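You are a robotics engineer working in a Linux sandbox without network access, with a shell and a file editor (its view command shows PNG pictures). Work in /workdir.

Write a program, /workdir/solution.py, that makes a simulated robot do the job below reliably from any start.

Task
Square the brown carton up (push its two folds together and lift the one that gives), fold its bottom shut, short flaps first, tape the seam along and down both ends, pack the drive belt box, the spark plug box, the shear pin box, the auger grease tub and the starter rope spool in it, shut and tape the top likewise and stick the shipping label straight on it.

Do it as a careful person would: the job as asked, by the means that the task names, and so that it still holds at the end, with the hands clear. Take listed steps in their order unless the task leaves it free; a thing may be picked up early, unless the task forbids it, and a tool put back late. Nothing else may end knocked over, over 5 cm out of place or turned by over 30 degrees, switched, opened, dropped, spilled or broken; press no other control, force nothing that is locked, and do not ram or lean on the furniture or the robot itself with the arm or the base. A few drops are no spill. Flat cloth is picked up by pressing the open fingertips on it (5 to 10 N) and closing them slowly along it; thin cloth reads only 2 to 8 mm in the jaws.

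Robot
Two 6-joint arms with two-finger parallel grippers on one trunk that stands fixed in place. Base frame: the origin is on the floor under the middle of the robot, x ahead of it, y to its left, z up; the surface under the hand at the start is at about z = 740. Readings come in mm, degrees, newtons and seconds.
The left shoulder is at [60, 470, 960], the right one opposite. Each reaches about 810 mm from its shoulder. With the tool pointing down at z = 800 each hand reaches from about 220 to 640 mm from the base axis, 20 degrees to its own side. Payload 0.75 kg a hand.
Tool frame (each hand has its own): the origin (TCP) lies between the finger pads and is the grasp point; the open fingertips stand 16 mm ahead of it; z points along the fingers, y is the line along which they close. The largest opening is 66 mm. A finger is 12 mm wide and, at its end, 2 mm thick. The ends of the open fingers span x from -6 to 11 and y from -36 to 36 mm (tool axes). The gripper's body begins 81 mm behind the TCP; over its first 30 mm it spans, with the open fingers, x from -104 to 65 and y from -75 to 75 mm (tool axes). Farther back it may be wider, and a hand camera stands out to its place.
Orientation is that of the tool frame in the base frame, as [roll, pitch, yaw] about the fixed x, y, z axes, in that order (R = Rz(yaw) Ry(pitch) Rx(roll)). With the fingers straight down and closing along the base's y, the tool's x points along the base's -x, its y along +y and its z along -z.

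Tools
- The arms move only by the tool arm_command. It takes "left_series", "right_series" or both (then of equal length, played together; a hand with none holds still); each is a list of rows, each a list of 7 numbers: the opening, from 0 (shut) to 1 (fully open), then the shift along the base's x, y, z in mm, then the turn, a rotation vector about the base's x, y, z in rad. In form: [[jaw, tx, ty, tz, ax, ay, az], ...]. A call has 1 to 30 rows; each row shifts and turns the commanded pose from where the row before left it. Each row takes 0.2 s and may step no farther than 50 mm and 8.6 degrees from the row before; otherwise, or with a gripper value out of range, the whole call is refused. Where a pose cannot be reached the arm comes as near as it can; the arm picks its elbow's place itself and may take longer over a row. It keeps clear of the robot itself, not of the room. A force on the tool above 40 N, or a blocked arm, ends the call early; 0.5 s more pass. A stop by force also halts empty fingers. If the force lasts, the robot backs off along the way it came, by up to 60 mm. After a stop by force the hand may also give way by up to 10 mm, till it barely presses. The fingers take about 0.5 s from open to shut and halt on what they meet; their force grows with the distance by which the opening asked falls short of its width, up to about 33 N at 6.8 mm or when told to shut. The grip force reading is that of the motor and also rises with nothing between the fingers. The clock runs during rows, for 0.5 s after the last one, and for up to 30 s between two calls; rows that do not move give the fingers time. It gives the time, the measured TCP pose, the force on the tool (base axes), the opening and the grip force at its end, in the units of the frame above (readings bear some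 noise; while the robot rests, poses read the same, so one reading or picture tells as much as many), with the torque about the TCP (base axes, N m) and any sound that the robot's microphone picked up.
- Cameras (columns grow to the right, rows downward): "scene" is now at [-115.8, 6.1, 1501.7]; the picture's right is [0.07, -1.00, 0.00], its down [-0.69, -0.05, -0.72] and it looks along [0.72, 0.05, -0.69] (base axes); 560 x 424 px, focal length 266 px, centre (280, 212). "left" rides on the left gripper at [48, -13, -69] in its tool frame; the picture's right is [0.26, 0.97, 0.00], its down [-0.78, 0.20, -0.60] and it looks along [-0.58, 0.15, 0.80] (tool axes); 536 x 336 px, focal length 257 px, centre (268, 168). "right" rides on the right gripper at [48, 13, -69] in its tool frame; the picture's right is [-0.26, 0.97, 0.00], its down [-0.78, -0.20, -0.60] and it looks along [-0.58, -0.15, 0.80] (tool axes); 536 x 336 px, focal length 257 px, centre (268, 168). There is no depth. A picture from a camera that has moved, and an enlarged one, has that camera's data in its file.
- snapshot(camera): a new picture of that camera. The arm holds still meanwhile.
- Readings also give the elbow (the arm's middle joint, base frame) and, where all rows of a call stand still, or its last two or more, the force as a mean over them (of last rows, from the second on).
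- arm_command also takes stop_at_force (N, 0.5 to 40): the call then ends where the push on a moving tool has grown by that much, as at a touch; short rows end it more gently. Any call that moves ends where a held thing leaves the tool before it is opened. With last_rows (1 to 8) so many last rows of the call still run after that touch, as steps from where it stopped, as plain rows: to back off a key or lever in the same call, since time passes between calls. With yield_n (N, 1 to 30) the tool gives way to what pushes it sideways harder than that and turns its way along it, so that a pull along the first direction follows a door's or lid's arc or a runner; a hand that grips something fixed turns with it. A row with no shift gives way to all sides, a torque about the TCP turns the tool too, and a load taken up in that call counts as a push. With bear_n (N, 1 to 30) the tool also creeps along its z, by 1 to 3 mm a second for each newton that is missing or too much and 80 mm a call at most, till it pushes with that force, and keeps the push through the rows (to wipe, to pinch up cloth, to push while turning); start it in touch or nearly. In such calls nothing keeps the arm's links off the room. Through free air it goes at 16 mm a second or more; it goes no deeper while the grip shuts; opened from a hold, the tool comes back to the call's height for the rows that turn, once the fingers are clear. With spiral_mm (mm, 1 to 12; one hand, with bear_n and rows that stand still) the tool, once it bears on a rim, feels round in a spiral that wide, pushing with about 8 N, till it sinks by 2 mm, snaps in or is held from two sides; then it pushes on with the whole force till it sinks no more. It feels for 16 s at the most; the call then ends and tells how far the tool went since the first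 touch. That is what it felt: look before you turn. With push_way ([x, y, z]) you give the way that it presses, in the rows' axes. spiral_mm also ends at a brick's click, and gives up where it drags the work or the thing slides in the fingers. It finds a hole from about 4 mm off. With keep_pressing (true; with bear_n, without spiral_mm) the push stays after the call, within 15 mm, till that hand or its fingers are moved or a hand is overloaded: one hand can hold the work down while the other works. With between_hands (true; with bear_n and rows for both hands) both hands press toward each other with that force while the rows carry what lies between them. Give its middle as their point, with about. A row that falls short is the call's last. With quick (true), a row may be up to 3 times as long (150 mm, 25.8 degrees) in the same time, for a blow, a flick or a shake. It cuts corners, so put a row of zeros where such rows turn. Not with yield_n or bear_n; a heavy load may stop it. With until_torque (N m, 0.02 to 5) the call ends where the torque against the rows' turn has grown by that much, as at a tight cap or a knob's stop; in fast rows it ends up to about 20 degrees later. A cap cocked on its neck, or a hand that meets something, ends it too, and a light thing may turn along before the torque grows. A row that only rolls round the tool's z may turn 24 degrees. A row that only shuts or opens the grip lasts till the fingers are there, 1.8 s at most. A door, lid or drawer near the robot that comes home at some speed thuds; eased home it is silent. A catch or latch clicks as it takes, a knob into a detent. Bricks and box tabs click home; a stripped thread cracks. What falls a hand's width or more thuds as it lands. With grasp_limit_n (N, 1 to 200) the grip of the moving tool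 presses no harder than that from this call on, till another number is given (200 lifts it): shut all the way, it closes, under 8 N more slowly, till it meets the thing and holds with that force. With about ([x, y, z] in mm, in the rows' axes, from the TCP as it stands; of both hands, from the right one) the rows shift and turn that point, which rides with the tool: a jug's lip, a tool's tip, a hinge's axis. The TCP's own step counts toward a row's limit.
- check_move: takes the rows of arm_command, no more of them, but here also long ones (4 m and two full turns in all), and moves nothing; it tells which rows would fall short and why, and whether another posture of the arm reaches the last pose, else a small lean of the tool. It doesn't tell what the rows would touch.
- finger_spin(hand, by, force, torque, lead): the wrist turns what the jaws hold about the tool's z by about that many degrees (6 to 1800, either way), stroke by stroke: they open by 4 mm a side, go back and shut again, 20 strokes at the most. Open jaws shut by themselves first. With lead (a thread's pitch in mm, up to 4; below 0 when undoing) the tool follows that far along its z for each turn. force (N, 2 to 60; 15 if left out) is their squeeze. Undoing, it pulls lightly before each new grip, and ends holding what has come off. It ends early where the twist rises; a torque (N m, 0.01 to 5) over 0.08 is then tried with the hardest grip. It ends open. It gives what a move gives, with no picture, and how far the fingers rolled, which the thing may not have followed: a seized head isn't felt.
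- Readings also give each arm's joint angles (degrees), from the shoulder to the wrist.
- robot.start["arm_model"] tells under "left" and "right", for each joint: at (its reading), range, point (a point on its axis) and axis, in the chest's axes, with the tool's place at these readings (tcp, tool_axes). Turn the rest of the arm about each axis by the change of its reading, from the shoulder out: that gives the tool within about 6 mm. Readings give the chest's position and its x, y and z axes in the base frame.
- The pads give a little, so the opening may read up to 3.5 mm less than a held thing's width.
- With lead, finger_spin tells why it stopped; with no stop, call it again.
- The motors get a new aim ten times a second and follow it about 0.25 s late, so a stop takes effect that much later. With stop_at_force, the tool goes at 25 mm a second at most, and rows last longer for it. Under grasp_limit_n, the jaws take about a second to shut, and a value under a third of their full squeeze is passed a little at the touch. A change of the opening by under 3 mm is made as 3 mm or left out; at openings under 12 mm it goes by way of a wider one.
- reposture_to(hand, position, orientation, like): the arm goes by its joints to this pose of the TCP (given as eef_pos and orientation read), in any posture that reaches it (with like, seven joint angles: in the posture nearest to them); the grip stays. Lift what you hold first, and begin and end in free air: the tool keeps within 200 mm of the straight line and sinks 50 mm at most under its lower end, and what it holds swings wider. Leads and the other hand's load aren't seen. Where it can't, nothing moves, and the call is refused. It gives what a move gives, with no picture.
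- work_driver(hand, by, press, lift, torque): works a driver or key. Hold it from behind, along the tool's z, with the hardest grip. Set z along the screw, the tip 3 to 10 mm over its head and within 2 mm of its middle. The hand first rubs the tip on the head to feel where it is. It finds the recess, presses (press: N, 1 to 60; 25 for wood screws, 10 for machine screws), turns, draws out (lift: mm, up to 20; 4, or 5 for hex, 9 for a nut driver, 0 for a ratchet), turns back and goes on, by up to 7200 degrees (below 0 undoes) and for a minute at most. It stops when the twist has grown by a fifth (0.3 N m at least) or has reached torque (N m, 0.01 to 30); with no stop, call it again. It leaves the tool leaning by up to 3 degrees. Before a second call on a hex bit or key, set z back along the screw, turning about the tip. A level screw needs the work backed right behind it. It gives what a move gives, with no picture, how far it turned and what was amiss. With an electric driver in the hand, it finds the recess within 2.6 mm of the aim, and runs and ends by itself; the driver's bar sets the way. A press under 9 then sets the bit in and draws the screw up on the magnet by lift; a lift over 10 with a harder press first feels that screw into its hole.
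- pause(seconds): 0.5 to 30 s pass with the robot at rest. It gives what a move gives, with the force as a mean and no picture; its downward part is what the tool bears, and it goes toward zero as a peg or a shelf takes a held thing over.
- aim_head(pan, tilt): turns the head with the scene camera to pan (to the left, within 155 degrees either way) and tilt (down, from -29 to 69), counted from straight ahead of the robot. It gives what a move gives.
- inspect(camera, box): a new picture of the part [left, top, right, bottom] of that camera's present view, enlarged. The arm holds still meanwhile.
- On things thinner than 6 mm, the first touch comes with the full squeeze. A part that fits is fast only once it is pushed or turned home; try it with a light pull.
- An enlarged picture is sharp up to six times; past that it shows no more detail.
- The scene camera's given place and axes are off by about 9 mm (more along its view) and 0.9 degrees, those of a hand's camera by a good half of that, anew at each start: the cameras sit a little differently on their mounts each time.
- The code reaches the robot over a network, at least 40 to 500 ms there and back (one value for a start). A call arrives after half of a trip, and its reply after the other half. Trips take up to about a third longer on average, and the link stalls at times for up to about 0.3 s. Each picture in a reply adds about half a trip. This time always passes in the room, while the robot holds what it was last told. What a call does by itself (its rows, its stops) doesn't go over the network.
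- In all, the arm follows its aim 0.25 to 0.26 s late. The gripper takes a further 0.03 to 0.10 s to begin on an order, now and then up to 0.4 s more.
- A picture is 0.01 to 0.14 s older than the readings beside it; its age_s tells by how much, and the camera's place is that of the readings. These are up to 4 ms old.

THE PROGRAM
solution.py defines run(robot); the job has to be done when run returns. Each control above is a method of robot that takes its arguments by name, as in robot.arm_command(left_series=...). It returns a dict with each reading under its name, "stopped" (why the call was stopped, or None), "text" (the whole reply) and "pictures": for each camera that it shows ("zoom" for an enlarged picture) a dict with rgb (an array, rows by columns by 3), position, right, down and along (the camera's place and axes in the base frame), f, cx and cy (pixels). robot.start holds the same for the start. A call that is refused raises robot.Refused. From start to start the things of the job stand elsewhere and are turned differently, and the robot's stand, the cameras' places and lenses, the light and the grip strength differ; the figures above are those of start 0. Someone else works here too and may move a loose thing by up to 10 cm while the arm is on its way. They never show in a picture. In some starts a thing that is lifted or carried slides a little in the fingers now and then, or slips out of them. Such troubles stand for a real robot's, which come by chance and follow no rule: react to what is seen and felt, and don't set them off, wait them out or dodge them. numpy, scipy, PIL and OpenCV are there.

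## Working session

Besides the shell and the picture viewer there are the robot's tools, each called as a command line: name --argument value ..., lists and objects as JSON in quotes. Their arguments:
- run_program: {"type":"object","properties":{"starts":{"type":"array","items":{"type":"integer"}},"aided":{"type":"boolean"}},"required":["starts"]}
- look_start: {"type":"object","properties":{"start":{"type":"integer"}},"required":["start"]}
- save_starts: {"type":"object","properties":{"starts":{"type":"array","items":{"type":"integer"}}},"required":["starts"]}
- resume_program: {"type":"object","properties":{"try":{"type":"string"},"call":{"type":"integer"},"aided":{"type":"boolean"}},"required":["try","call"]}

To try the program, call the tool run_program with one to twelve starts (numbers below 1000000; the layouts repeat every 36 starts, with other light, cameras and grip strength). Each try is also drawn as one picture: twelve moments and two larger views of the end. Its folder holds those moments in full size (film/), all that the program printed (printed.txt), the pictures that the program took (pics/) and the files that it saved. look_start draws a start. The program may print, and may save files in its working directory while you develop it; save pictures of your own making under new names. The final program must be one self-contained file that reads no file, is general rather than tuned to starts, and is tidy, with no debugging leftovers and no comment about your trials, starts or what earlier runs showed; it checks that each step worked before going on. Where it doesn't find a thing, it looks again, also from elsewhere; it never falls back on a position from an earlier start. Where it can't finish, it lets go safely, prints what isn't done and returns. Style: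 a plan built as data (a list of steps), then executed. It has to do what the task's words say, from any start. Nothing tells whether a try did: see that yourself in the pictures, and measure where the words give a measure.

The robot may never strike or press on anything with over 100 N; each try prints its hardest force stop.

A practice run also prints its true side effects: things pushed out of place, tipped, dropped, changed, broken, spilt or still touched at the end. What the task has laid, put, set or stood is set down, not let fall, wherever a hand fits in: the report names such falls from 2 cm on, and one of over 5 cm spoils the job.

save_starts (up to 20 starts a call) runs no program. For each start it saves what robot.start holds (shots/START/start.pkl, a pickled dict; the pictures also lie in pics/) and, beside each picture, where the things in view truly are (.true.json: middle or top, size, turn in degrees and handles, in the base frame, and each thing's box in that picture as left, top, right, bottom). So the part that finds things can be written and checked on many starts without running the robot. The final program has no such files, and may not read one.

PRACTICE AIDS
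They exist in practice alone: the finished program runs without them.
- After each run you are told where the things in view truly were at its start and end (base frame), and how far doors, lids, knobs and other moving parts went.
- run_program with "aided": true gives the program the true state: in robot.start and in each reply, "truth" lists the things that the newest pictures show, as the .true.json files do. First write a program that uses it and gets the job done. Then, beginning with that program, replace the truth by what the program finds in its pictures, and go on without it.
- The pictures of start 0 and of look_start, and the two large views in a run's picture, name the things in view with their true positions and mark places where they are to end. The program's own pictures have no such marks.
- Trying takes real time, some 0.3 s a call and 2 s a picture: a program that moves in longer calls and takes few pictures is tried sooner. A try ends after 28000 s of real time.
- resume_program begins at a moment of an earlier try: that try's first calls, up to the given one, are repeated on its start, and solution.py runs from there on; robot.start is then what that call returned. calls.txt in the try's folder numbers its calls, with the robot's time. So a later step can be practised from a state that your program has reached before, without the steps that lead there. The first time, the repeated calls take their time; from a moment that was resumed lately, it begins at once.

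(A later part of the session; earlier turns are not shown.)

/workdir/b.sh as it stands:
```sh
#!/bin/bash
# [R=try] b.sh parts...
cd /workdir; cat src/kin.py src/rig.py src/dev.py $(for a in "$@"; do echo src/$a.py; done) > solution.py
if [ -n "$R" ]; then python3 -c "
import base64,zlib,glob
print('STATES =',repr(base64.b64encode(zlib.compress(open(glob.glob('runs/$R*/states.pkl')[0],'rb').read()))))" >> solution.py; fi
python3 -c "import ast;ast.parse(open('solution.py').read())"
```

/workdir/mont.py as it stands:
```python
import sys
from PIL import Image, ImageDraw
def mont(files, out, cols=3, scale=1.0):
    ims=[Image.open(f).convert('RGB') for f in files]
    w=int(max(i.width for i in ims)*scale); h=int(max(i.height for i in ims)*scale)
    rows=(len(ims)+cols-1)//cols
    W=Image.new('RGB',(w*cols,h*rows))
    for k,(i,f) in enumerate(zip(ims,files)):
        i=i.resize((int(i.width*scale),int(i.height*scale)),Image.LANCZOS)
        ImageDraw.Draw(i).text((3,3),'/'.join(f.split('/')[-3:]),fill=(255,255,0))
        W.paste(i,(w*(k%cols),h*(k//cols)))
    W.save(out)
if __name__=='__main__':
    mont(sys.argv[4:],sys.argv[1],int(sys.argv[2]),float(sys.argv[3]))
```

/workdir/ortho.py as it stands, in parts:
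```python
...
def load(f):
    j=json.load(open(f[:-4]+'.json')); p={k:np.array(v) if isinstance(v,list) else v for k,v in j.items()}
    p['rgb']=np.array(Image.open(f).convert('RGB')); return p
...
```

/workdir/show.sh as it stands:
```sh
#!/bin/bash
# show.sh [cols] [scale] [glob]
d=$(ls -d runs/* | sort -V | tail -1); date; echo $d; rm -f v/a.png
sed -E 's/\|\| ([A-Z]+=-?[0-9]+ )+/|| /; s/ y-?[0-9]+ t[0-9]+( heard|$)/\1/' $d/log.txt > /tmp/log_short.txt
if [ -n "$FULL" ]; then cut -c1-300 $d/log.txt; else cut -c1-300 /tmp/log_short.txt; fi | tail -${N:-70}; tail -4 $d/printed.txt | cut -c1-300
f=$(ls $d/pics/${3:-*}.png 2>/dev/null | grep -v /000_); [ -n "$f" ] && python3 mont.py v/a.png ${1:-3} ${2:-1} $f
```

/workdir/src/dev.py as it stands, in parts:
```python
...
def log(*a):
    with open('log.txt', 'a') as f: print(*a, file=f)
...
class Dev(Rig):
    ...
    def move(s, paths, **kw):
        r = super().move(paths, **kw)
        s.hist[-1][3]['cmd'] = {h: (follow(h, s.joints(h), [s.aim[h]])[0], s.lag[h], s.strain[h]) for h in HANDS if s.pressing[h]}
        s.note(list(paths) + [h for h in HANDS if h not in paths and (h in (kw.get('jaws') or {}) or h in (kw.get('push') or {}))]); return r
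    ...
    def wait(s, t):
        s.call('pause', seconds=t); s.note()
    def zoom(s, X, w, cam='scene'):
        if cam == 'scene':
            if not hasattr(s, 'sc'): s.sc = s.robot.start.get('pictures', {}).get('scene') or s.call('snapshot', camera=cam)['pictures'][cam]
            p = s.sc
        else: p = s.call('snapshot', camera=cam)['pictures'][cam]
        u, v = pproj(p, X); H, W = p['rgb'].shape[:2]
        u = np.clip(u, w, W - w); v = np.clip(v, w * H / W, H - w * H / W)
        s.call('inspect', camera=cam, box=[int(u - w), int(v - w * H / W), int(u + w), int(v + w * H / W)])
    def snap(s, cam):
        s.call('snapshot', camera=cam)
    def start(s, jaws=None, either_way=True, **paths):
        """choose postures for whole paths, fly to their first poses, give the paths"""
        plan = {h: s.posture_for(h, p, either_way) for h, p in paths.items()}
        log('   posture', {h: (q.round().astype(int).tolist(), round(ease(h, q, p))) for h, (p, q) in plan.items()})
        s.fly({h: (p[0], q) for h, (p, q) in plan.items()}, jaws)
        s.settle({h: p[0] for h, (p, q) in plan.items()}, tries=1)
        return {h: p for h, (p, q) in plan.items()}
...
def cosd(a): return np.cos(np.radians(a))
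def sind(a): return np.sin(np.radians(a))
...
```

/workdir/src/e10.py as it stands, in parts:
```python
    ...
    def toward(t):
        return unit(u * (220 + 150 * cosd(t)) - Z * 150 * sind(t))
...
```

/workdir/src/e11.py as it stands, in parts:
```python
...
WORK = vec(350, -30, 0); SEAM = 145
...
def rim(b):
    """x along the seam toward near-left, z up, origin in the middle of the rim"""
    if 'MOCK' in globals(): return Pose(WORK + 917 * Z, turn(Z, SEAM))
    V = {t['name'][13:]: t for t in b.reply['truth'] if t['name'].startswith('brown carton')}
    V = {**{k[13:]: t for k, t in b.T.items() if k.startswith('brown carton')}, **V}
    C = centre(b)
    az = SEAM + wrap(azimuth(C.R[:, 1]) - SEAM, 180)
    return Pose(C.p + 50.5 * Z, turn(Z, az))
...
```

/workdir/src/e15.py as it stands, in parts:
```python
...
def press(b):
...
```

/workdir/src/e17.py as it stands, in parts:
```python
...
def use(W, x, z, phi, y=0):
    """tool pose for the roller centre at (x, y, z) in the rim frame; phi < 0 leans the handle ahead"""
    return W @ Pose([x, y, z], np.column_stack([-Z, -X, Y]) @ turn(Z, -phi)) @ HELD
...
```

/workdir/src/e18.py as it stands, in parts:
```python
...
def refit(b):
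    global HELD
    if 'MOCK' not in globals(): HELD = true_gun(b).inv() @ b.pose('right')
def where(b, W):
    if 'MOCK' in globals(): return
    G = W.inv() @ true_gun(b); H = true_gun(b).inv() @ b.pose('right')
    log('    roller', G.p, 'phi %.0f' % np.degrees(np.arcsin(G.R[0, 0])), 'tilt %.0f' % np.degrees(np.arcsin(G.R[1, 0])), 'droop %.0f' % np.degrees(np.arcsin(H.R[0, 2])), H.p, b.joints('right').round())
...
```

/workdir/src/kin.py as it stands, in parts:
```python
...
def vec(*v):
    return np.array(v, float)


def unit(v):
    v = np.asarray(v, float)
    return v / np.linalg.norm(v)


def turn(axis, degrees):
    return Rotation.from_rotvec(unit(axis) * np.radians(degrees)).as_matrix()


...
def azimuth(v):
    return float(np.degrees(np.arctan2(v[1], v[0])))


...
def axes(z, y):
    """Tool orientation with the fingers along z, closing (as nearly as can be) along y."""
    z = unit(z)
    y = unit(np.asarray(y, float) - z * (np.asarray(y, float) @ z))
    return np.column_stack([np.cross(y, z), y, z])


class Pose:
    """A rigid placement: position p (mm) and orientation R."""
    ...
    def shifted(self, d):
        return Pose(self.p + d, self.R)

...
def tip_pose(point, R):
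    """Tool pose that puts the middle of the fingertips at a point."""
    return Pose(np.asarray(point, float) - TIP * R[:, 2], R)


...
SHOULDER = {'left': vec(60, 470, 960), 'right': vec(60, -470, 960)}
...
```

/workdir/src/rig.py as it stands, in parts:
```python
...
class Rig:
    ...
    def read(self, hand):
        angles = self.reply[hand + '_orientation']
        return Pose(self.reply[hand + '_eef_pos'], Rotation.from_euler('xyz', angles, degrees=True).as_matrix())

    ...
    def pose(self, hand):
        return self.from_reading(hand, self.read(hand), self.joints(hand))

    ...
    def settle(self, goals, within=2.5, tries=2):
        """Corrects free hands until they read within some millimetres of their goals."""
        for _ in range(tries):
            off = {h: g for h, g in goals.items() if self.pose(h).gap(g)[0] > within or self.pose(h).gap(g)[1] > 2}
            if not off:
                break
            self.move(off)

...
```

```bash
cd /workdir; cat > src/e22.py <<'EOF'
def corner_pose(W, depth, gap=0, lean=60):
    out = W.R @ unit([1, -1, 0])
    p = W @ vec(113.2, -78.2, -depth) + out * (gap - 33)
    return tip_pose(p, axes(-out * sind(lean) - Z * cosd(lean), np.cross(Z, out)))
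def shove(b, W, goal, depth=70):
    steps = [W.toward(goal, t) for t in np.linspace(0, 1, 9)]
    b.tag = 'corner above'
    P = b.start(jaws={'left': 66}, left=[corner_pose(W, depth - 60, 70), corner_pose(W, depth, 30)] + [corner_pose(s, depth) for s in steps] + [corner_pose(goal, depth, 40), corner_pose(goal, depth - 90, 70)])['left']
    b.tag = 'corner'; b.move({'left': P[1]}, step=20); b.settle({'left': P[1]})
    b.tag = 'shove'; b.move({'left': P[2:-2]}, step=10)
    b.zoom(goal.p, 110)
    b.tag = 'corner off'; b.move({'left': P[-2:]}, step=20)
def hold(b, W, x=-20):
    m = W.R[:, 0]; R = axes(W.R[:, 1] * sind(50) - Z * cosd(50), m)
    b.tag = 'hold above'
    P = b.start(jaws={'left': 0}, left=[tip_pose(W @ vec(x, -110, 50), R), tip_pose(W @ vec(x, -55, 20), R), tip_pose(W @ vec(x, -55, 4), R)])['left']
    b.tag = 'left hold'; b.move({'left': P[1:]}, step=12, push={'left': -20 * Z}, rest=2)
def run(robot):
    b = Dev(robot); b.wait(0.5); L = 125.2
    b.load['right'] = 4.5
    if 'MOCK' in globals():
        press(b); b.start(either_way=False, right=[use(rim(b), -175, 50, 0), use(rim(b), -125, -60, 0), use(rim(b), 0, 14, -10)])
    W = rim(b); log('rim', W.p, azimuth(W.R[:, 0])); refit(b); where(b, W)
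    b.tag = 'park'; b.move({'right': use(W, -20, 110, -10, y=150)})
    b.move({'left': b.pose('left').shifted(100 * Y + 80 * Z)})
    goal = Pose([385, -130, W.p[2]], turn(Z, 158))
    shove(b, W, goal)
    W = rim(b); log('rim', W.p, azimuth(W.R[:, 0])); m = W.R[:, 0]
    hold(b, W)
    b.tag = 'over'; b.move({'right': [use(W, 60, 70, -20), use(W, L + 20, 50, -40), use(W, L + 20, -5, -58)]}); refit(b); b.settle({'right': use(W, L + 15, -8, -58)}); where(b, W)
    for z in (-8, -25, -42):
        b.tag = f'down {z}'; b.move({'right': use(W, L, z, -58)}, step=4, push={'right': -13 * m}, rest=1); where(b, W)
    b.tag = 'off'; b.move({'right': use(W, L + 25, -45, -50)}, step=6); where(b, W)
    for x, z, phi in ((L + 30, 0, -30), (L + 30, 50, -20), (L - 10, 100, -10)):
        b.tag = f'away {x} {z}'; b.move({'right': use(W, x, z, phi)}, step=10); where(b, W)
    b.move({'right': use(W, L - 100, 100, -10, y=150)}, step=20)
    b.zoom(W @ vec(L, 0, -20), 46)
EOF
R=051 ./b.sh e11 e15 e17 e18 e22; python3 mock.py 22; tail -12 runs/051*/log.txt | cut -c1-250; tail -5 runs/051*/calls.txt | cut -c1-100
```

```text
         ~~~~~~~~^^^
  File "/workdir/solution.py", line 651, in run
    b.tag = 'over'; b.move({'right': [use(W, 60, 70, -20), use(W, L + 20, 50, -40), use(W, L + 20, -5, -58)]}); refit(b); b.settle({'right': use(W, L + 15, -8, -58)}); where(b, W)
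                    ~~~~~~^^^^^^^^^^^^^^^^^^^^^^^^^^^^^^^^^^^^^^^^^^^^^^^^^^^^^^^^^^^^^^^^^^^^^^^^^^^^^^^^^^^^
  File "/workdir/solution.py", line 356, in move
    r = super().move(paths, **kw)
  File "/workdir/solution.py", line 271, in move
    plans = {h: self.rows(h, dense[h] + dense[h][-1:] * rest, push.get(h, np.zeros(3))) for h in paths}
                ~~~~~~~~~^^^^^^^^^^^^^^^^^^^^^^^^^^^^^^^^^^^^^^^^^^^^^^^^^^^^^^^^^^^^^^
  File "/workdir/solution.py", line 250, in rows
    raise Stuck(f'the {hand} hand cannot reach {np.round(pose.p)}')
<run_path>.Stuck: the right hand cannot reach [ 193.   92. 1158.]

shove {'l.slack': 9, 'l.q4': 22}
corner off {'l.slack': 8, 'l.q4': 14}
hold above {'l.q4': 17}
time 37 tags 9
    roller [183.5  -0.1 -54.7] phi -21 tilt 1 droop 49 [-207.3   28.4   -9.4] [ 95.  30.  57. -44.  77.  36.]
#12 t242 away 170.2 0 |r 180 70 1128 e 1 1 1 F 0 1 -6 w22 || BBF=90 FBF=90 LBF=90 LW=89 RBF=90 RW=89 car 376 6 866 y143 t90 gun 202 42 1069 y-36 t90
    roller [180.4  -2.7   3.8] phi -12 tilt -0 droop 49 [-206.3   29.    -9.5] [ 89.  21.  58. -35.  74.  32.]
#13 t244 away 165.2 50 |r 200 55 1180 e 1 1 2 F 1 1 -8 w22 || BBF=90 FBF=90 LBF=90 LW=89 RBF=90 RW=89 car 376 6 866 y143 t90 gun 216 30 1118 y-37 t90
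    roller [174.1  -0.8  55. ] phi -7 tilt -0 droop 49 [-206.6   29.8  -10.3] [ 85.  20.  49. -28.  79.  25.]
#14 t247 away 85.2 100 |r 263 7 1230 e 1 0 1 F 0 1 -6 w22 || BBF=90 FBF=90 LBF=90 LW=89 RBF=90 RW=89 car 376 5 866 y143 t90 gun 280 -17 1168 y-31 t90 heard: snap
    roller [ 94.4  -4.2 105. ] phi -7 tilt -1 droop 50 [-205.8   30.4   -9.9] [ 75.  16.  45. -22.  82.  14.]
#15 t249 away 85.2 100 |r 220 -154 1240 e -1 -4 11 F 1 5 0 w22 || BBF=90 FBF=90 LBF=90 LW=89 RBF=90 RW=89 car 376 5 866 y143 t90 gun 236 -176 1179 y-25 t91
#17 t250 left look |l 408 -11 997 e 0 0 -1 F -9 6 -2 w0 || BBF=90 FBF=90 LBF=90 LW=89 RBF=90 RW=89 car 375 5 866 y143 t90 gun 236 -177 1178 y-25 t91
   posture {'left': ([43, 59, 45, -99, -36, -2], 11)}
#19 t255 left look |l 524 -108 928 e 4 2 -2 F -2 2 -2 w0 || BBF=90 FBF=90 LBF=90 LW=89 car 375 5 866 y143 t90 gun 236 -178 1178 y-26 t91
#20 t256 left look |l 521 -111 929 e 1 -1 -1 F 8 -5 -1 w0
159 250.4 s arm_command
160 254.2 s reposture_to
161 255.0 s arm_command
162 255.8 s arm_command
163 255.9 s snapshot
```

```bash
cd /workdir; python3 - <<'EOF'
s=open('src/e22.py').read()
s=s.replace("goal = Pose([385, -130, W.p[2]], turn(Z, 158))\n    shove(b, W, goal)","goal = Pose([385, -125, W.p[2]], turn(Z, 158))\n    shove(b, W, goal)\n    global WORK, SEAM\n    WORK, SEAM = vec(385, -125, 0), 158")
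s=s.replace("b.move({'left': b.pose('left').shifted(100 * Y + 80 * Z)})","b.move({'left': [b.pose('left').shifted(40 * Z), b.pose('left').shifted(100 * Y + 80 * Z)]})")
open('src/e22.py','w').write(s)
EOF
R=051 ./b.sh e11 e15 e17 e18 e22; python3 mock.py 22
```

```text
shove {'l.slack': 9}
corner off {'l.slack': 8, 'l.q4': 14}
hold above {'l.q4': 17}
left hold {'l.slack': 13}
time 59 tags 17
```

resume_program --try "051_start22" --call 157 --aided true

```text
start 22: the program crashed; ended at 265 s after 10 calls; force stops 0; side effects: spares gun is still touched; picture: runs/063_start22/film.png
truly, at the start (base frame, mm): drive belt box middle [562.0, 139.0, 753.0], turned -174.0 degrees; brown carton inside top [325.0, 70.0, 818.0], turned -90.0 degrees; spark plug box middle [374.0, 417.0, 752.0], turned 113.0 degrees; shear pin box middle [587.0, 270.0, 754.0], turned -155.0 degrees; auger grease tub middle [540.0, 34.0, 758.0], turned -16.0 degrees; starter rope spool middle [289.0, 379.0, 755.0], turned -103.0 degrees; shipping label middle [515.0, -275.0, 815.0], turned -90.0 degrees; brown carton back bottom flap middle [281.0, -80.0, 751.0], turned to 0.0 degrees (shut 90.0, open 0.0); brown carton back wall middle [370.0, -80.0, 751.0], turned to 178.0 degrees (shut 90.0, open 0.0); brown carton front bottom flap middle [281.0, 70.0, 742.0], turned to 0.0 degrees (shut 90.0, open 0.0); brown carton left bottom flap middle [285.0, 105.0, 748.0], turned to 0.0 degrees (shut 90.0, open 0.0); brown carton back top flap middle [459.0, -80.0, 751.0], turned to 0.0 degrees (shut 90.0, open 0.0); brown carton left wall middle [370.0, 105.0, 748.0], turned to 2.0 degrees (shut 90.0, open 0.0); brown carton front top flap middle [459.0, 70.0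, 742.0], turned to 0.0 degrees (shut 90.0, open 0.0); brown carton left top flap middle [455.0, 105.0, 748.0], turned to 0.0 degrees (shut 90.0, open 0.0); label feeder middle [541.0, -275.0, 777.0], turned -90.0 degrees
truly, at the end (base frame, mm): brown carton middle [438.0, -72.0, 866.0], turned 141.0 degrees; drive belt box middle [562.0, 139.0, 753.0], turned -174.0 degrees; brown carton inside top [391.0, -132.0, 911.0], turned 141.0 degrees; spark plug box middle [374.0, 417.0, 752.0], turned 113.0 degrees; shear pin box middle [587.0, 270.0, 754.0], turned -155.0 degrees; auger grease tub middle [540.0, 34.0, 758.0], turned -16.0 degrees; starter rope spool middle [289.0, 379.0, 755.0], turned -103.0 degrees; shipping label middle [515.0, -275.0, 815.0], turned -90.0 degrees; red tape gun middle [275.0, -203.0, 1175.0], turned -37.0 degrees; brown carton right wall middle [303.0, -62.0, 866.0], turned to 89.4 degrees (shut 90.0, open 0.0); brown carton right bottom flap middle [332.0, -86.0, 913.0], turned to 90.0 degrees (shut 90.0, open 0.0); brown carton front bottom flap middle [415.0, -102.0, 917.0], turned to 90.3 degrees (shut 90.0, open 0.0); brown carton right top flap middle [303.0, -62.0, 782.0], turned to -0.0 degrees (shut 90.0, open 0.0); brown carton back bottom flap middle [365.0, -161.0, 917.0], turned to 89.8 degrees (shut 90.0, open 0.0); brown carton back wall middle [341.0, -191.0, 866.0], turned to 90.6 degrees (shut 90.0, open 0.0); brown carton left bottom flap middle [448.0, -177.0, 913.0], turned to 90.0 degrees (shut 90.0, open 0.0)
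truly, parts that move: brown carton back bottom flap turns from 90 (shut) to 0 (open) degrees: 0 at the start, 0 to 90.1 on the way, 89.8 at the end; brown carton back wall turns from 90 (shut) to 0 (open) degrees: 178 at the start, 90.6 to 178 on the way, 90.6 at the end; brown carton front bottom flap turns from 90 (shut) to 0 (open) degrees: 0 at the start, 0 to 90.3 on the way, 90.3 at the end; brown carton left bottom flap turns from 90 (shut) to 0 (open) degrees: 0 at the start, 0 to 90 on the way, 90 at the end; brown carton back top flap turns from 90 (shut) to 0 (open) degrees: 0 at the start, 0 to 0.1 on the way, 0.1 at the end; brown carton left wall turns from 90 (shut) to 0 (open) degrees: 2 at the start, 2 to 89.4 on the way, 89.4 at the end; brown carton front top flap turns from 90 (shut) to 0 (open) degrees: 0 at the start, 0 to 0 on the way, 0 at the end; brown carton left top flap turns from 90 (shut) to 0 (open) degrees: 0 at the start, 0 to 0 on the way, 0 at the end
Traceback (most recent call last):
  File "solution.py", line 652, in run
    hold(b, W)
    ~~~~^^^^^^
  File "solution.py", line 637, in hold
    P = b.start(jaws={'left': 0}, left=[tip_pose(W @ vec(x, -110, 50), R), tip_pose(W @ vec(x, -55, 20), R), tip_pose(W @ vec(x, -55, 4), R)])['left']
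        ~~~~~~~^^^^^^^^^^^^^^^^^^^^^^^^^^^^^^^^^^^^^^^^^^^^^^^^^^^^^^^^^^^^^^^^^^^^^^^^^^^^^^^^^^^^^^^^^^^^^^^^^^^^^^^^^^^^^^^^^^^^^^^^^^^^^^^
  File "solution.py", line 392, in start
    plan = {h: s.posture_for(h, p, either_way) for h, p in paths.items()}
               ~~~~~~~~~~~~~^^^^^^^^^^^^^^^^^^
  File "solution.py", line 305, in posture_for
    raise Stuck(f'the {hand} hand has no posture for {np.round(poses[0].p)}')
<run_path>.Stuck: the left hand has no posture for [481. -48. 977.]
```

```bash
cd /workdir; FULL=1 ./show.sh 2
```

```text
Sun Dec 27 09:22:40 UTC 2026
runs/063_start22
state of 249.0
#0 t249 start || BBF=90 FBF=90 LBF=90 LW=89 RBF=90 RW=89 car 376 5 866 y143 t90 gun 236 -176 1179 y-25 t91
#1 t250 start || BBF=90 FBF=90 LBF=90 LW=89 RBF=90 RW=89 car 376 5 866 y143 t90 gun 236 -177 1178 y-25 t91
rim [329.4 -55.8 916.5] 143.13010235415598
    roller [ 34.7 149.1 114.9] phi -7 tilt -2 droop 49 [-205.1   31.2  -10.2] [ 76. -19.  85. -23.  77.  16.]
#2 t251 park |r 258 -176 1234 e 0 1 1 F 2 3 -2 w22 || BBF=90 FBF=90 LBF=90 LW=89 RBF=90 RW=89 car 376 6 866 y143 t90 gun 275 -201 1175 y-37 t90
#3 t253 park |l 379 87 999 e 1 -1 1 F 7 -4 0 w0 || BBF=90 FBF=90 LBF=90 LW=89 RBF=90 RW=89 car 375 5 866 y143 t90 gun 275 -202 1175 y-37 t90
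   posture {'left': ([42, 4, 139, 113, 37, 40], 6)}
#4 t256 corner above |l 277 126 923 e -2 1 9 F 3 -2 -3 w66 || BBF=90 FBF=90 LBF=90 RBF=90 RW=89 car 375 5 866 y143 t90 gun 275 -202 1175 y-37 t90
#5 t257 corner above |l 276 126 913 e -2 1 -2 F -3 4 2 w66
#6 t258 corner |l 284 87 854 e 0 1 0 F -2 2 2 w66
#7 t263 shove |l 317 -26 849 e 0 2 -6 F -2 6 2 w66 || BBF=90 FBF=90 LBF=90 RBF=90 RW=89 car 438 -72 866 y141 t90 gun 275 -202 1175 y-37 t90
#10 t265 corner off |l 291 34 947 e 2 -3 2 F 2 -4 -3 w66 || BBF=90 FBF=90 LBF=90 RBF=90 RW=89 car 438 -72 866 y141 t90 gun 275 -203 1175 y-37 t90
rim [ 389.7 -131.5  916.5] 141.51980175165698
               ~~~~~~~~~~~~~^^^^^^^^^^^^^^^^^^
  File "solution.py", line 305, in posture_for
    raise Stuck(f'the {hand} hand has no posture for {np.round(poses[0].p)}')
<run_path>.Stuck: the left hand has no posture for [481. -48. 977.]
```

View /workdir/v/a.png

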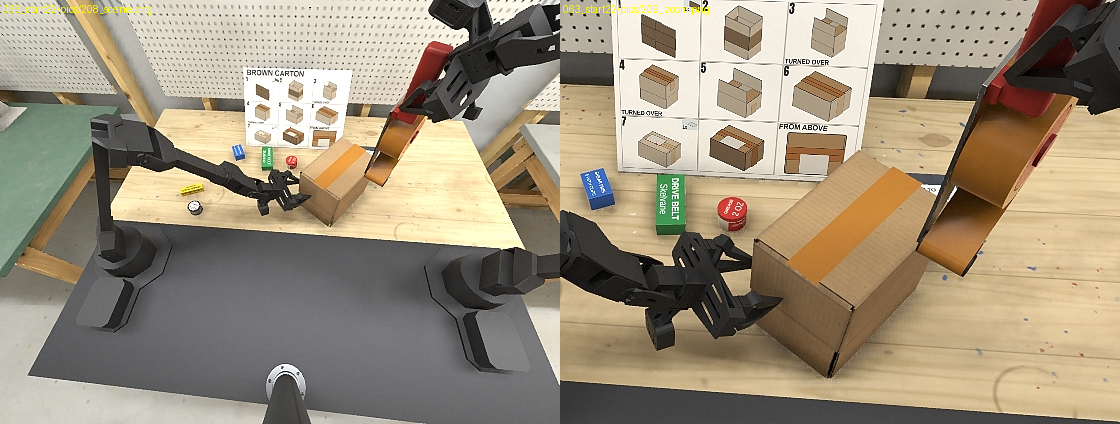

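```bash
cd /workdir; cat > src/e23.py <<'EOF'
def hold(b, W, x=0):
    m = W.R[:, 0]; d = unit((W.p - SHOULDER['left']) * [1, 1, 0]); R = axes(d * sind(55) - Z * cosd(55), np.cross(Z, d))
    b.tag = 'hold above'
    P = b.start(jaws={'left': 0}, left=[tip_pose(W @ vec(x, -55, 50) - 50 * d, R), tip_pose(W @ vec(x, -55, 20), R), tip_pose(W @ vec(x, -55, 4), R)])['left']
    b.tag = 'left hold'; b.move({'left': P[1:]}, step=12, push={'left': -20 * Z}, rest=2)
def run(robot):
    global WORK, SEAM
    WORK, SEAM = vec(390, -131, 0), 141
    b = Dev(robot); b.wait(0.5); L = 125.2
    b.load['right'] = 4.5
    if 'MOCK' in globals():
        b.start(either_way=False, right=[use(rim(b), -20, 110, -10, y=150)])
    W = rim(b); log('rim', W.p, azimuth(W.R[:, 0])); refit(b); where(b, W); m = W.R[:, 0]
    hold(b, W, -30)
    b.tag = 'over'; b.move({'right': [use(W, 60, 90, -20, y=60), use(W, L + 20, 50, -40), use(W, L + 20, -5, -58)]}); refit(b); b.settle({'right': use(W, L + 15, -8, -58)}); where(b, W)
    b.zoom(W @ vec(L, 0, -20), 90)
    for z in (-8, -25, -42):
        b.tag = f'down {z}'; b.move({'right': use(W, L, z, -58)}, step=4, push={'right': -13 * m}, rest=1); where(b, W)
    b.snap('left')
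    b.tag = 'off'; b.move({'right': use(W, L + 25, -45, -50)}, step=6); where(b, W)
    for x, z, phi in ((L + 30, 0, -30), (L + 30, 50, -20), (L - 10, 100, -10)):
        b.tag = f'away {x} {z}'; b.move({'right': use(W, x, z, phi)}, step=10); where(b, W)
    b.move({'right': use(W, L - 100, 100, -10, y=150)}, step=20)
    b.move({'left': b.pose('left').shifted(60 * Z + 80 * Y)})
    b.zoom(W @ vec(L, 0, -20), 46)
EOF
R=063 ./b.sh e11 e15 e17 e18 e23; python3 mock.py 22; tail -1 runs/063*/calls.txt
```

```text
hold above {'l.q4': 15}
left hold {'l.q4': 16}
away 115.2 100 {'l.q4': 16}
time 34 tags 11
167 265.2 s arm_command
```

resume_program --try "063_start22" --call 167 --aided true

```text
start 22: the program ran to its end; ended at 298 s after 19 calls; force stops 0; side effects: spares gun is still touched; picture: runs/064_start22/film.png
truly, at the start (base frame, mm): drive belt box middle [562.0, 139.0, 753.0], turned -174.0 degrees; brown carton inside top [325.0, 70.0, 818.0], turned -90.0 degrees; spark plug box middle [374.0, 417.0, 752.0], turned 113.0 degrees; shear pin box middle [587.0, 270.0, 754.0], turned -155.0 degrees; auger grease tub middle [540.0, 34.0, 758.0], turned -16.0 degrees; starter rope spool middle [289.0, 379.0, 755.0], turned -103.0 degrees; shipping label middle [515.0, -275.0, 815.0], turned -90.0 degrees; brown carton back bottom flap middle [281.0, -80.0, 751.0], turned to 0.0 degrees (shut 90.0, open 0.0); brown carton back wall middle [370.0, -80.0, 751.0], turned to 178.0 degrees (shut 90.0, open 0.0); brown carton front bottom flap middle [281.0, 70.0, 742.0], turned to 0.0 degrees (shut 90.0, open 0.0); brown carton left bottom flap middle [285.0, 105.0, 748.0], turned to 0.0 degrees (shut 90.0, open 0.0); brown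 carton back top flap middle [459.0, -80.0, 751.0], turned to 0.0 degrees (shut 90.0, open 0.0); brown carton left wall middle [370.0, 105.0, 748.0], turned to 2.0 degrees (shut 90.0, open 0.0); brown carton front top flap middle [459.0, 70.0, 742.0], turned to 0.0 degrees (shut 90.0, open 0.0); brown carton left top flap middle [455.0, 105.0, 748.0], turned to 0.0 degrees (shut 90.0, open 0.0); label feeder middle [541.0, -275.0, 777.0], turned -90.0 degrees
truly, at the end (base frame, mm): brown carton middle [431.0, -83.0, 866.0], turned 141.0 degrees; drive belt box middle [562.0, 139.0, 753.0], turned -174.0 degrees; brown carton inside top [383.0, -143.0, 911.0], turned 141.0 degrees; spark plug box middle [374.0, 417.0, 752.0], turned 113.0 degrees; shear pin box middle [587.0, 270.0, 754.0], turned -155.0 degrees; auger grease tub middle [540.0, 34.0, 758.0], turned -16.0 degrees; starter rope spool middle [289.0, 379.0, 755.0], turned -103.0 degrees; shipping label middle [515.0, -275.0, 815.0], turned -90.0 degrees; red tape gun middle [294.0, -246.0, 1178.0], turned -9.0 degrees; brown carton front bottom flap middle [407.0, -113.0, 917.0], turned to 90.1 degrees (shut 90.0, open 0.0); brown carton right bottom flap middle [325.0, -97.0, 913.0], turned to 89.7 degrees (shut 90.0, open 0.0); brown carton right wall middle [295.0, -73.0, 866.0], turned to 89.4 degrees (shut 90.0, open 0.0); brown carton front top flap middle [431.0, -83.0, 778.0], turned to 0.1 degrees (shut 90.0, open 0.0); brown carton back bottom flap middle [358.0, -173.0, 917.0], turned to 89.6 degrees (shut 90.0, open 0.0); brown carton right top flap middle [295.0, -73.0, 782.0], turned to -0.0 degrees (shut 90.0, open 0.0); brown carton back wall middle [334.0, -203.0, 866.0], turned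 to 90.6 degrees (shut 90.0, open 0.0)
truly, parts that move: brown carton back bottom flap turns from 90 (shut) to 0 (open) degrees: 0 at the start, 0 to 89.9 on the way, 89.6 at the end; brown carton back wall turns from 90 (shut) to 0 (open) degrees: 178 at the start, 90.6 to 178 on the way, 90.6 at the end; brown carton front bottom flap turns from 90 (shut) to 0 (open) degrees: 0 at the start, 0 to 90.3 on the way, 90.1 at the end; brown carton left bottom flap turns from 90 (shut) to 0 (open) degrees: 0 at the start, 0 to 90 on the way, 89.7 at the end; brown carton back top flap turns from 90 (shut) to 0 (open) degrees: 0 at the start, 0 to 0.1 on the way, 0.1 at the end; brown carton left wall turns from 90 (shut) to 0 (open) degrees: 2 at the start, 2 to 89.4 on the way, 89.4 at the end; brown carton front top flap turns from 90 (shut) to 0 (open) degrees: 0 at the start, -0.4 to 0.1 on the way, 0.1 at the end; brown carton left top flap turns from 90 (shut) to 0 (open) degrees: 0 at the start, 0 to 0 on the way, 0 at the end
```

```bash
cd /workdir; ./show.sh 2
```

```text
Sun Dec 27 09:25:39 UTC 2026
runs/064_start22
state of 265.2
#0 t265 start || car 438 -72 866 y141 t90 gun 275 -203 1175
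#1 t266 start
rim [ 389.7 -131.5  916.5] 141.51980175165698
    roller [ 70.2 127.4 110.3] phi -10 tilt -0 droop 50 [-205.1   31.9   -9.9] [ 66. -20.  86. -19.  76.   7.]
   posture {'left': ([54, 27, 84, 24, 15, -28], 7)}
#2 t272 hold above |l 417 -53 969 e 0 -1 -7 F -4 6 -1 w0 || car 438 -72 866 y141 t90 gun 275 -203 1175
#3 t273 hold above |l 419 -54 971 e 2 -2 -5 F 5 -6 0 w0
#4 t275 left hold |l 430 -82 878 e -12 14 -51 F 0 0 2 w0 || car 432 -85 866 y141 t90 gun 275 -203 1176
#5 t278 over |r 158 64 1037 e -2 0 -10 F 1 -7 -5 w22 || car 431 -85 866 y141 t90 gun 211 12 1014
#6 t279 over |r 158 69 1051 e 1 1 0 F 2 -8 -5 w22 || car 431 -85 866 y141 t90 gun 209 15 1027
    roller [138.7  -1.9  -6.8] phi -58 tilt 0 droop 52 [-216.5   32.2  -10.1] [ 99.  39.  56. -67.  93.  26.]
#9 t281 down -8 |r 180 56 1046 e 12 -3 -4 F -5 11 -4 w23 || car 432 -85 866 y141 t90 gun 230 1 1018
    roller [122.9  -2.9 -22.7] phi -54 tilt 1 droop 52 [-217.4   30.3  -10.4] [ 97.  37.  61. -67.  92.  29.]
#10 t283 down -25 |r 181 55 1035 e 13 -4 2 F -3 3 -2 w23 || car 432 -85 866 y141 t90 gun 230 0 1007
    roller [122.3  -2.4 -33.7] phi -54 tilt 1 droop 52 [-217.    30.5  -10.4] [ 97.  37.  63. -66.  91.  31.]
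#11 t285 down -42 |r 181 54 1018 e 13 -5 1 F -4 4 -2 w23 || car 432 -85 866 y141 t90 gun 230 -1 989
    roller [122.8  -1.8 -52.5] phi -53 tilt 1 droop 52 [-216.9   30.2  -10.8] [ 97.  37.  65. -66.  90.  34.]
#13 t286 off |r 164 62 1030 e -1 2 -5 F 0 1 -7 w23 || car 432 -85 866 y141 t90 gun 212 12 993
    roller [161.   -2.9 -57.7] phi -46 tilt -0 droop 52 [-216.5   29.8  -10.7] [ 98.  36.  63. -61.  88.  33.]
#14 t289 away 155.2 0 |r 213 26 1124 e 0 3 4 F 0 3 -6 w23 || car 432 -85 866 y141 t90 gun 247 -13 1068
    roller [167.9  -7.1   2.3] phi -26 tilt -1 droop 53 [-214.2   29.3  -10.8] [ 89.  19.  65. -46.  81.  27.]
#15 t291 away 155.2 50 |r 242 1 1181 e 1 1 0 F -1 0 -7 w23 || car 432 -85 866 y141 t90 gun 268 -30 1118
    roller [167.2  -9.   51.6] phi -16 tilt -2 droop 54 [-213.1   29.7  -10.9] [ 82.  14.  58. -35.  82.  20.]
#16 t294 away 115.2 100 |r 304 -47 1236 e 2 1 1 F 0 0 -7 w22 || car 432 -85 866 y141 t90 gun 322 -70 1168
    roller [123.4 -13.8 105. ] phi -7 tilt -3 droop 55 [-212.2   30.4  -10.7] [ 68.  11.  50. -20.  84.   8.]
#17 t296 away 115.2 100 |r 278 -224 1246 e -1 -3 11 F 2 3 0 w22 || car 432 -85 866 y141 t90 gun 295 -245 1179
#18 t298 away 115.2 100 |l 428 -1 942 e -1 1 4 F 4 -4 -2 w0 || car 431 -83 866 y141 t90 gun 294 -246 1178
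```

View /workdir/v/a.png

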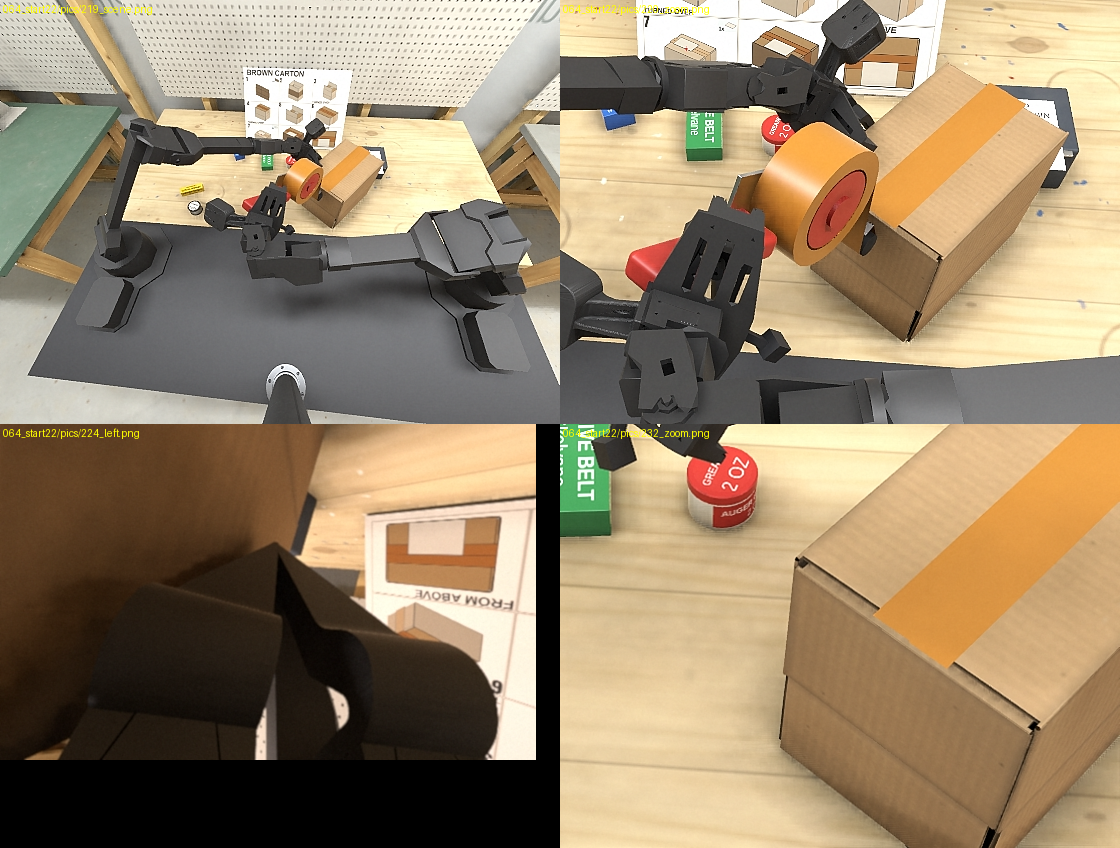

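```bash
cd /workdir; python3 - <<'EOF'
s=open('src/e23.py').read()
s=s.replace("b.move({'left': P[1:]}, step=12, push={'left': -20 * Z}, rest=2)","b.move({'left': P[1:]}, step=12); b.move({}, push={'left': -20 * Z}, rest=3)")
s=s.replace("for z in (-8, -25, -42):","for z, F in ((-2, 13), (-2, 20), (-20, 20), (-38, 20)):").replace("-13 * m}, rest=1)","-F * m}, rest=2)")
open('src/e23.py','w').write(s)
EOF
R=063 ./b.sh e11 e15 e17 e18 e23
```

```text
(no output)
```

resume_program --try "063_start22" --call 167 --aided true

```text
start 22: the program ran to its end; ended at 302 s after 22 calls; force stops 0; side effects: spares gun is still touched; picture: runs/065_start22/film.png
truly, at the start (base frame, mm): drive belt box middle [562.0, 139.0, 753.0], turned -174.0 degrees; brown carton inside top [325.0, 70.0, 818.0], turned -90.0 degrees; spark plug box middle [374.0, 417.0, 752.0], turned 113.0 degrees; shear pin box middle [587.0, 270.0, 754.0], turned -155.0 degrees; auger grease tub middle [540.0, 34.0, 758.0], turned -16.0 degrees; starter rope spool middle [289.0, 379.0, 755.0], turned -103.0 degrees; shipping label middle [515.0, -275.0, 815.0], turned -90.0 degrees; brown carton back bottom flap middle [281.0, -80.0, 751.0], turned to 0.0 degrees (shut 90.0, open 0.0); brown carton back wall middle [370.0, -80.0, 751.0], turned to 178.0 degrees (shut 90.0, open 0.0); brown carton front bottom flap middle [281.0, 70.0, 742.0], turned to 0.0 degrees (shut 90.0, open 0.0); brown carton left bottom flap middle [285.0, 105.0, 748.0], turned to 0.0 degrees (shut 90.0, open 0.0); brown carton back top flap middle [459.0, -80.0, 751.0], turned to 0.0 degrees (shut 90.0, open 0.0); brown carton left wall middle [370.0, 105.0, 748.0], turned to 2.0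 degrees (shut 90.0, open 0.0); brown carton front top flap middle [459.0, 70.0, 742.0], turned to 0.0 degrees (shut 90.0, open 0.0); brown carton left top flap middle [455.0, 105.0, 748.0], turned to 0.0 degrees (shut 90.0, open 0.0); label feeder middle [541.0, -275.0, 777.0], turned -90.0 degrees
truly, at the end (base frame, mm): brown carton middle [438.0, -72.0, 866.0], turned 141.0 degrees; drive belt box middle [562.0, 139.0, 753.0], turned -174.0 degrees; brown carton inside top [390.0, -132.0, 911.0], turned 141.0 degrees; spark plug box middle [374.0, 417.0, 752.0], turned 113.0 degrees; shear pin box middle [587.0, 270.0, 754.0], turned -155.0 degrees; auger grease tub middle [540.0, 34.0, 758.0], turned -16.0 degrees; starter rope spool middle [289.0, 379.0, 755.0], turned -103.0 degrees; shipping label middle [515.0, -275.0, 815.0], turned -90.0 degrees; red tape gun middle [294.0, -247.0, 1176.0], turned -4.0 degrees; brown carton front bottom flap middle [414.0, -102.0, 917.0], turned to 90.2 degrees (shut 90.0, open 0.0); brown carton right bottom flap middle [332.0, -86.0, 913.0], turned to 89.9 degrees (shut 90.0, open 0.0); brown carton back bottom flap middle [365.0, -162.0, 917.0], turned to 89.6 degrees (shut 90.0, open 0.0); brown carton right wall middle [302.0, -62.0, 866.0], turned to 89.4 degrees (shut 90.0, open 0.0); brown carton front top flap middle [438.0, -73.0, 778.0], turned to 0.7 degrees (shut 90.0, open 0.0); brown carton back wall middle [341.0, -192.0, 866.0], turned to 90.6 degrees (shut 90.0, open 0.0); brown carton right top flap middle [302.0, -62.0, 782.0], turned to -0.0 degrees (shut 90.0, open 0.0)
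truly, parts that move: brown carton back bottom flap turns from 90 (shut) to 0 (open) degrees: 0 at the start, 0 to 89.8 on the way, 89.6 at the end; brown carton back wall turns from 90 (shut) to 0 (open) degrees: 178 at the start, 90.6 to 178 on the way, 90.6 at the end; brown carton front bottom flap turns from 90 (shut) to 0 (open) degrees: 0 at the start, 0 to 90.3 on the way, 90.2 at the end; brown carton left bottom flap turns from 90 (shut) to 0 (open) degrees: 0 at the start, 0 to 0 on the way, 0 at the end; brown carton back top flap turns from 90 (shut) to 0 (open) degrees: 0 at the start, 0 to 0.4 on the way, 0.4 at the end; brown carton left wall turns from 90 (shut) to 0 (open) degrees: 2 at the start, 2 to 2 on the way, 2 at the end; brown carton front top flap turns from 90 (shut) to 0 (open) degrees: 0 at the start, 0 to 1 on the way, 0.7 at the end; brown carton left top flap turns from 90 (shut) to 0 (open) degrees: 0 at the start, 0 to 0 on the way, 0 at the end
```

```bash
cd /workdir; ./show.sh 2
```

```text
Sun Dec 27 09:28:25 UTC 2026
runs/065_start22
state of 265.2
#0 t265 start || car 438 -72 866 y141 t90 gun 275 -203 1175
#1 t266 start
rim [ 389.7 -131.5  916.5] 141.51980175165698
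    roller [ 70.2 127.4 110.3] phi -10 tilt -0 droop 50 [-205.1   31.9   -9.9] [ 66. -20.  86. -19.  76.   7.]
   posture {'left': ([54, 27, 84, 24, 15, -28], 7)}
#2 t272 hold above |l 418 -53 970 e 0 -1 -6 F -4 5 0 w0
#3 t273 hold above |l 418 -54 971 e 1 -2 -5 F 5 -6 0 w0
#4 t275 left hold |l 438 -94 934 e -3 1 5 F 0 0 2 w0 || car 438 -72 866 y141 t90 gun 275 -203 1176
#5 t276 left hold |l 438 -93 932 e 0 1 -2 F 5 -5 28 w0 || car 439 -72 866 y141 t90 gun 274 -203 1176
#6 t279 over |r 158 65 1037 e -2 0 -10 F 1 -7 -5 w22 || car 439 -72 866 y141 t90 gun 206 12 1017
#7 t280 over |r 159 66 1039 e 1 1 -10 F -1 3 -6 w22 || car 439 -72 866 y141 t90 gun 208 15 1019
#8 t281 over |r 158 67 1052 e 0 1 3 F -2 9 -4 w22 || car 439 -72 866 y141 t90 gun 208 16 1029
    roller [141.2  -4.6  -5.6] phi -58 tilt -1 droop 49 [-213.4   32.4   -9.5] [ 99.  35.  63. -68.  88.  30.]
#11 t283 down -2 |r 183 51 1058 e 13 -5 3 F -5 12 -4 w23 || car 439 -72 866 y141 t90 gun 230 0 1029 heard: rip
    roller [125.4  -5.3 -13.7] phi -52 tilt -0 droop 49 [-213.7   31.1  -10.3] [ 97.  32.  67. -68.  88.  32.]
#12 t285 down -2 |r 187 49 1060 e 17 -7 5 F -6 12 -4 w24 || car 439 -72 866 y141 t90 gun 231 -4 1029
    roller [126.3   1.  -16.3] phi -51 tilt 2 droop 48 [-214.1   31.3  -10.5] [ 96.  32.  67. -68.  88.  32.]
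#13 t287 down -20 |r 188 48 1047 e 18 -8 10 F -6 4 -1 w24 || car 439 -72 866 y141 t90 gun 231 -6 1015 heard: rip
    roller [126.8   3.1 -31.3] phi -50 tilt 2 droop 47 [-214.    30.8  -11.1] [ 96.  32.  69. -68.  87.  35.]
#14 t289 down -38 |r 188 47 1028 e 18 -9 9 F -6 4 -2 w24 || car 439 -72 866 y141 t90 gun 231 -7 996 heard: rip
    roller [126.3   5.9 -50.4] phi -50 tilt 3 droop 46 [-213.9   30.5  -10.1] [ 96.  33.  72. -68.  86.  38.]
#16 t290 off |r 166 57 1036 e -1 -1 2 F 0 2 -6 w24 || car 439 -72 866 y141 t90 gun 208 8 998
    roller [167.9   7.7 -55.7] phi -44 tilt 2 droop 46 [-212.9   30.5  -10.1] [ 98.  32.  69. -63.  84.  37.]
#17 t293 away 155.2 0 |r 214 24 1120 e 1 3 2 F 0 1 -6 w23 || car 439 -72 866 y141 t90 gun 246 -13 1064
    roller [174.1  -6.7  -2.2] phi -24 tilt -1 droop 50 [-211.7   29.8  -11.3] [ 88.  16.  70. -47.  76.  30.]
#18 t295 away 155.2 50 |r 242 0 1179 e 1 0 1 F 0 0 -8 w23 || car 439 -72 866 y141 t90 gun 266 -30 1116 heard: snap
    roller [174.1  -8.4  50. ] phi -14 tilt -2 droop 50 [-211.    29.9  -11.1] [ 82.  11.  65. -36.  76.  23.]
#19 t298 away 115.2 100 |r 303 -48 1234 e 2 1 2 F 0 0 -7 w23 || car 439 -72 866 y141 t90 gun 320 -71 1167
    roller [126.9 -11.9 104.5] phi -6 tilt -3 droop 52 [-210.2   30.9  -11.3] [ 68.   6.  58. -20.  78.  10.]
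#20 t300 away 115.2 100 |r 277 -226 1242 e -2 -4 10 F 2 3 -1 w22 || car 439 -72 866 y141 t90 gun 294 -246 1177
#21 t302 away 115.2 100 |l 438 -15 991 e 2 -3 -1 F 4 -5 0 w0 || car 438 -72 866 y141 t90 gun 294 -247 1176
```

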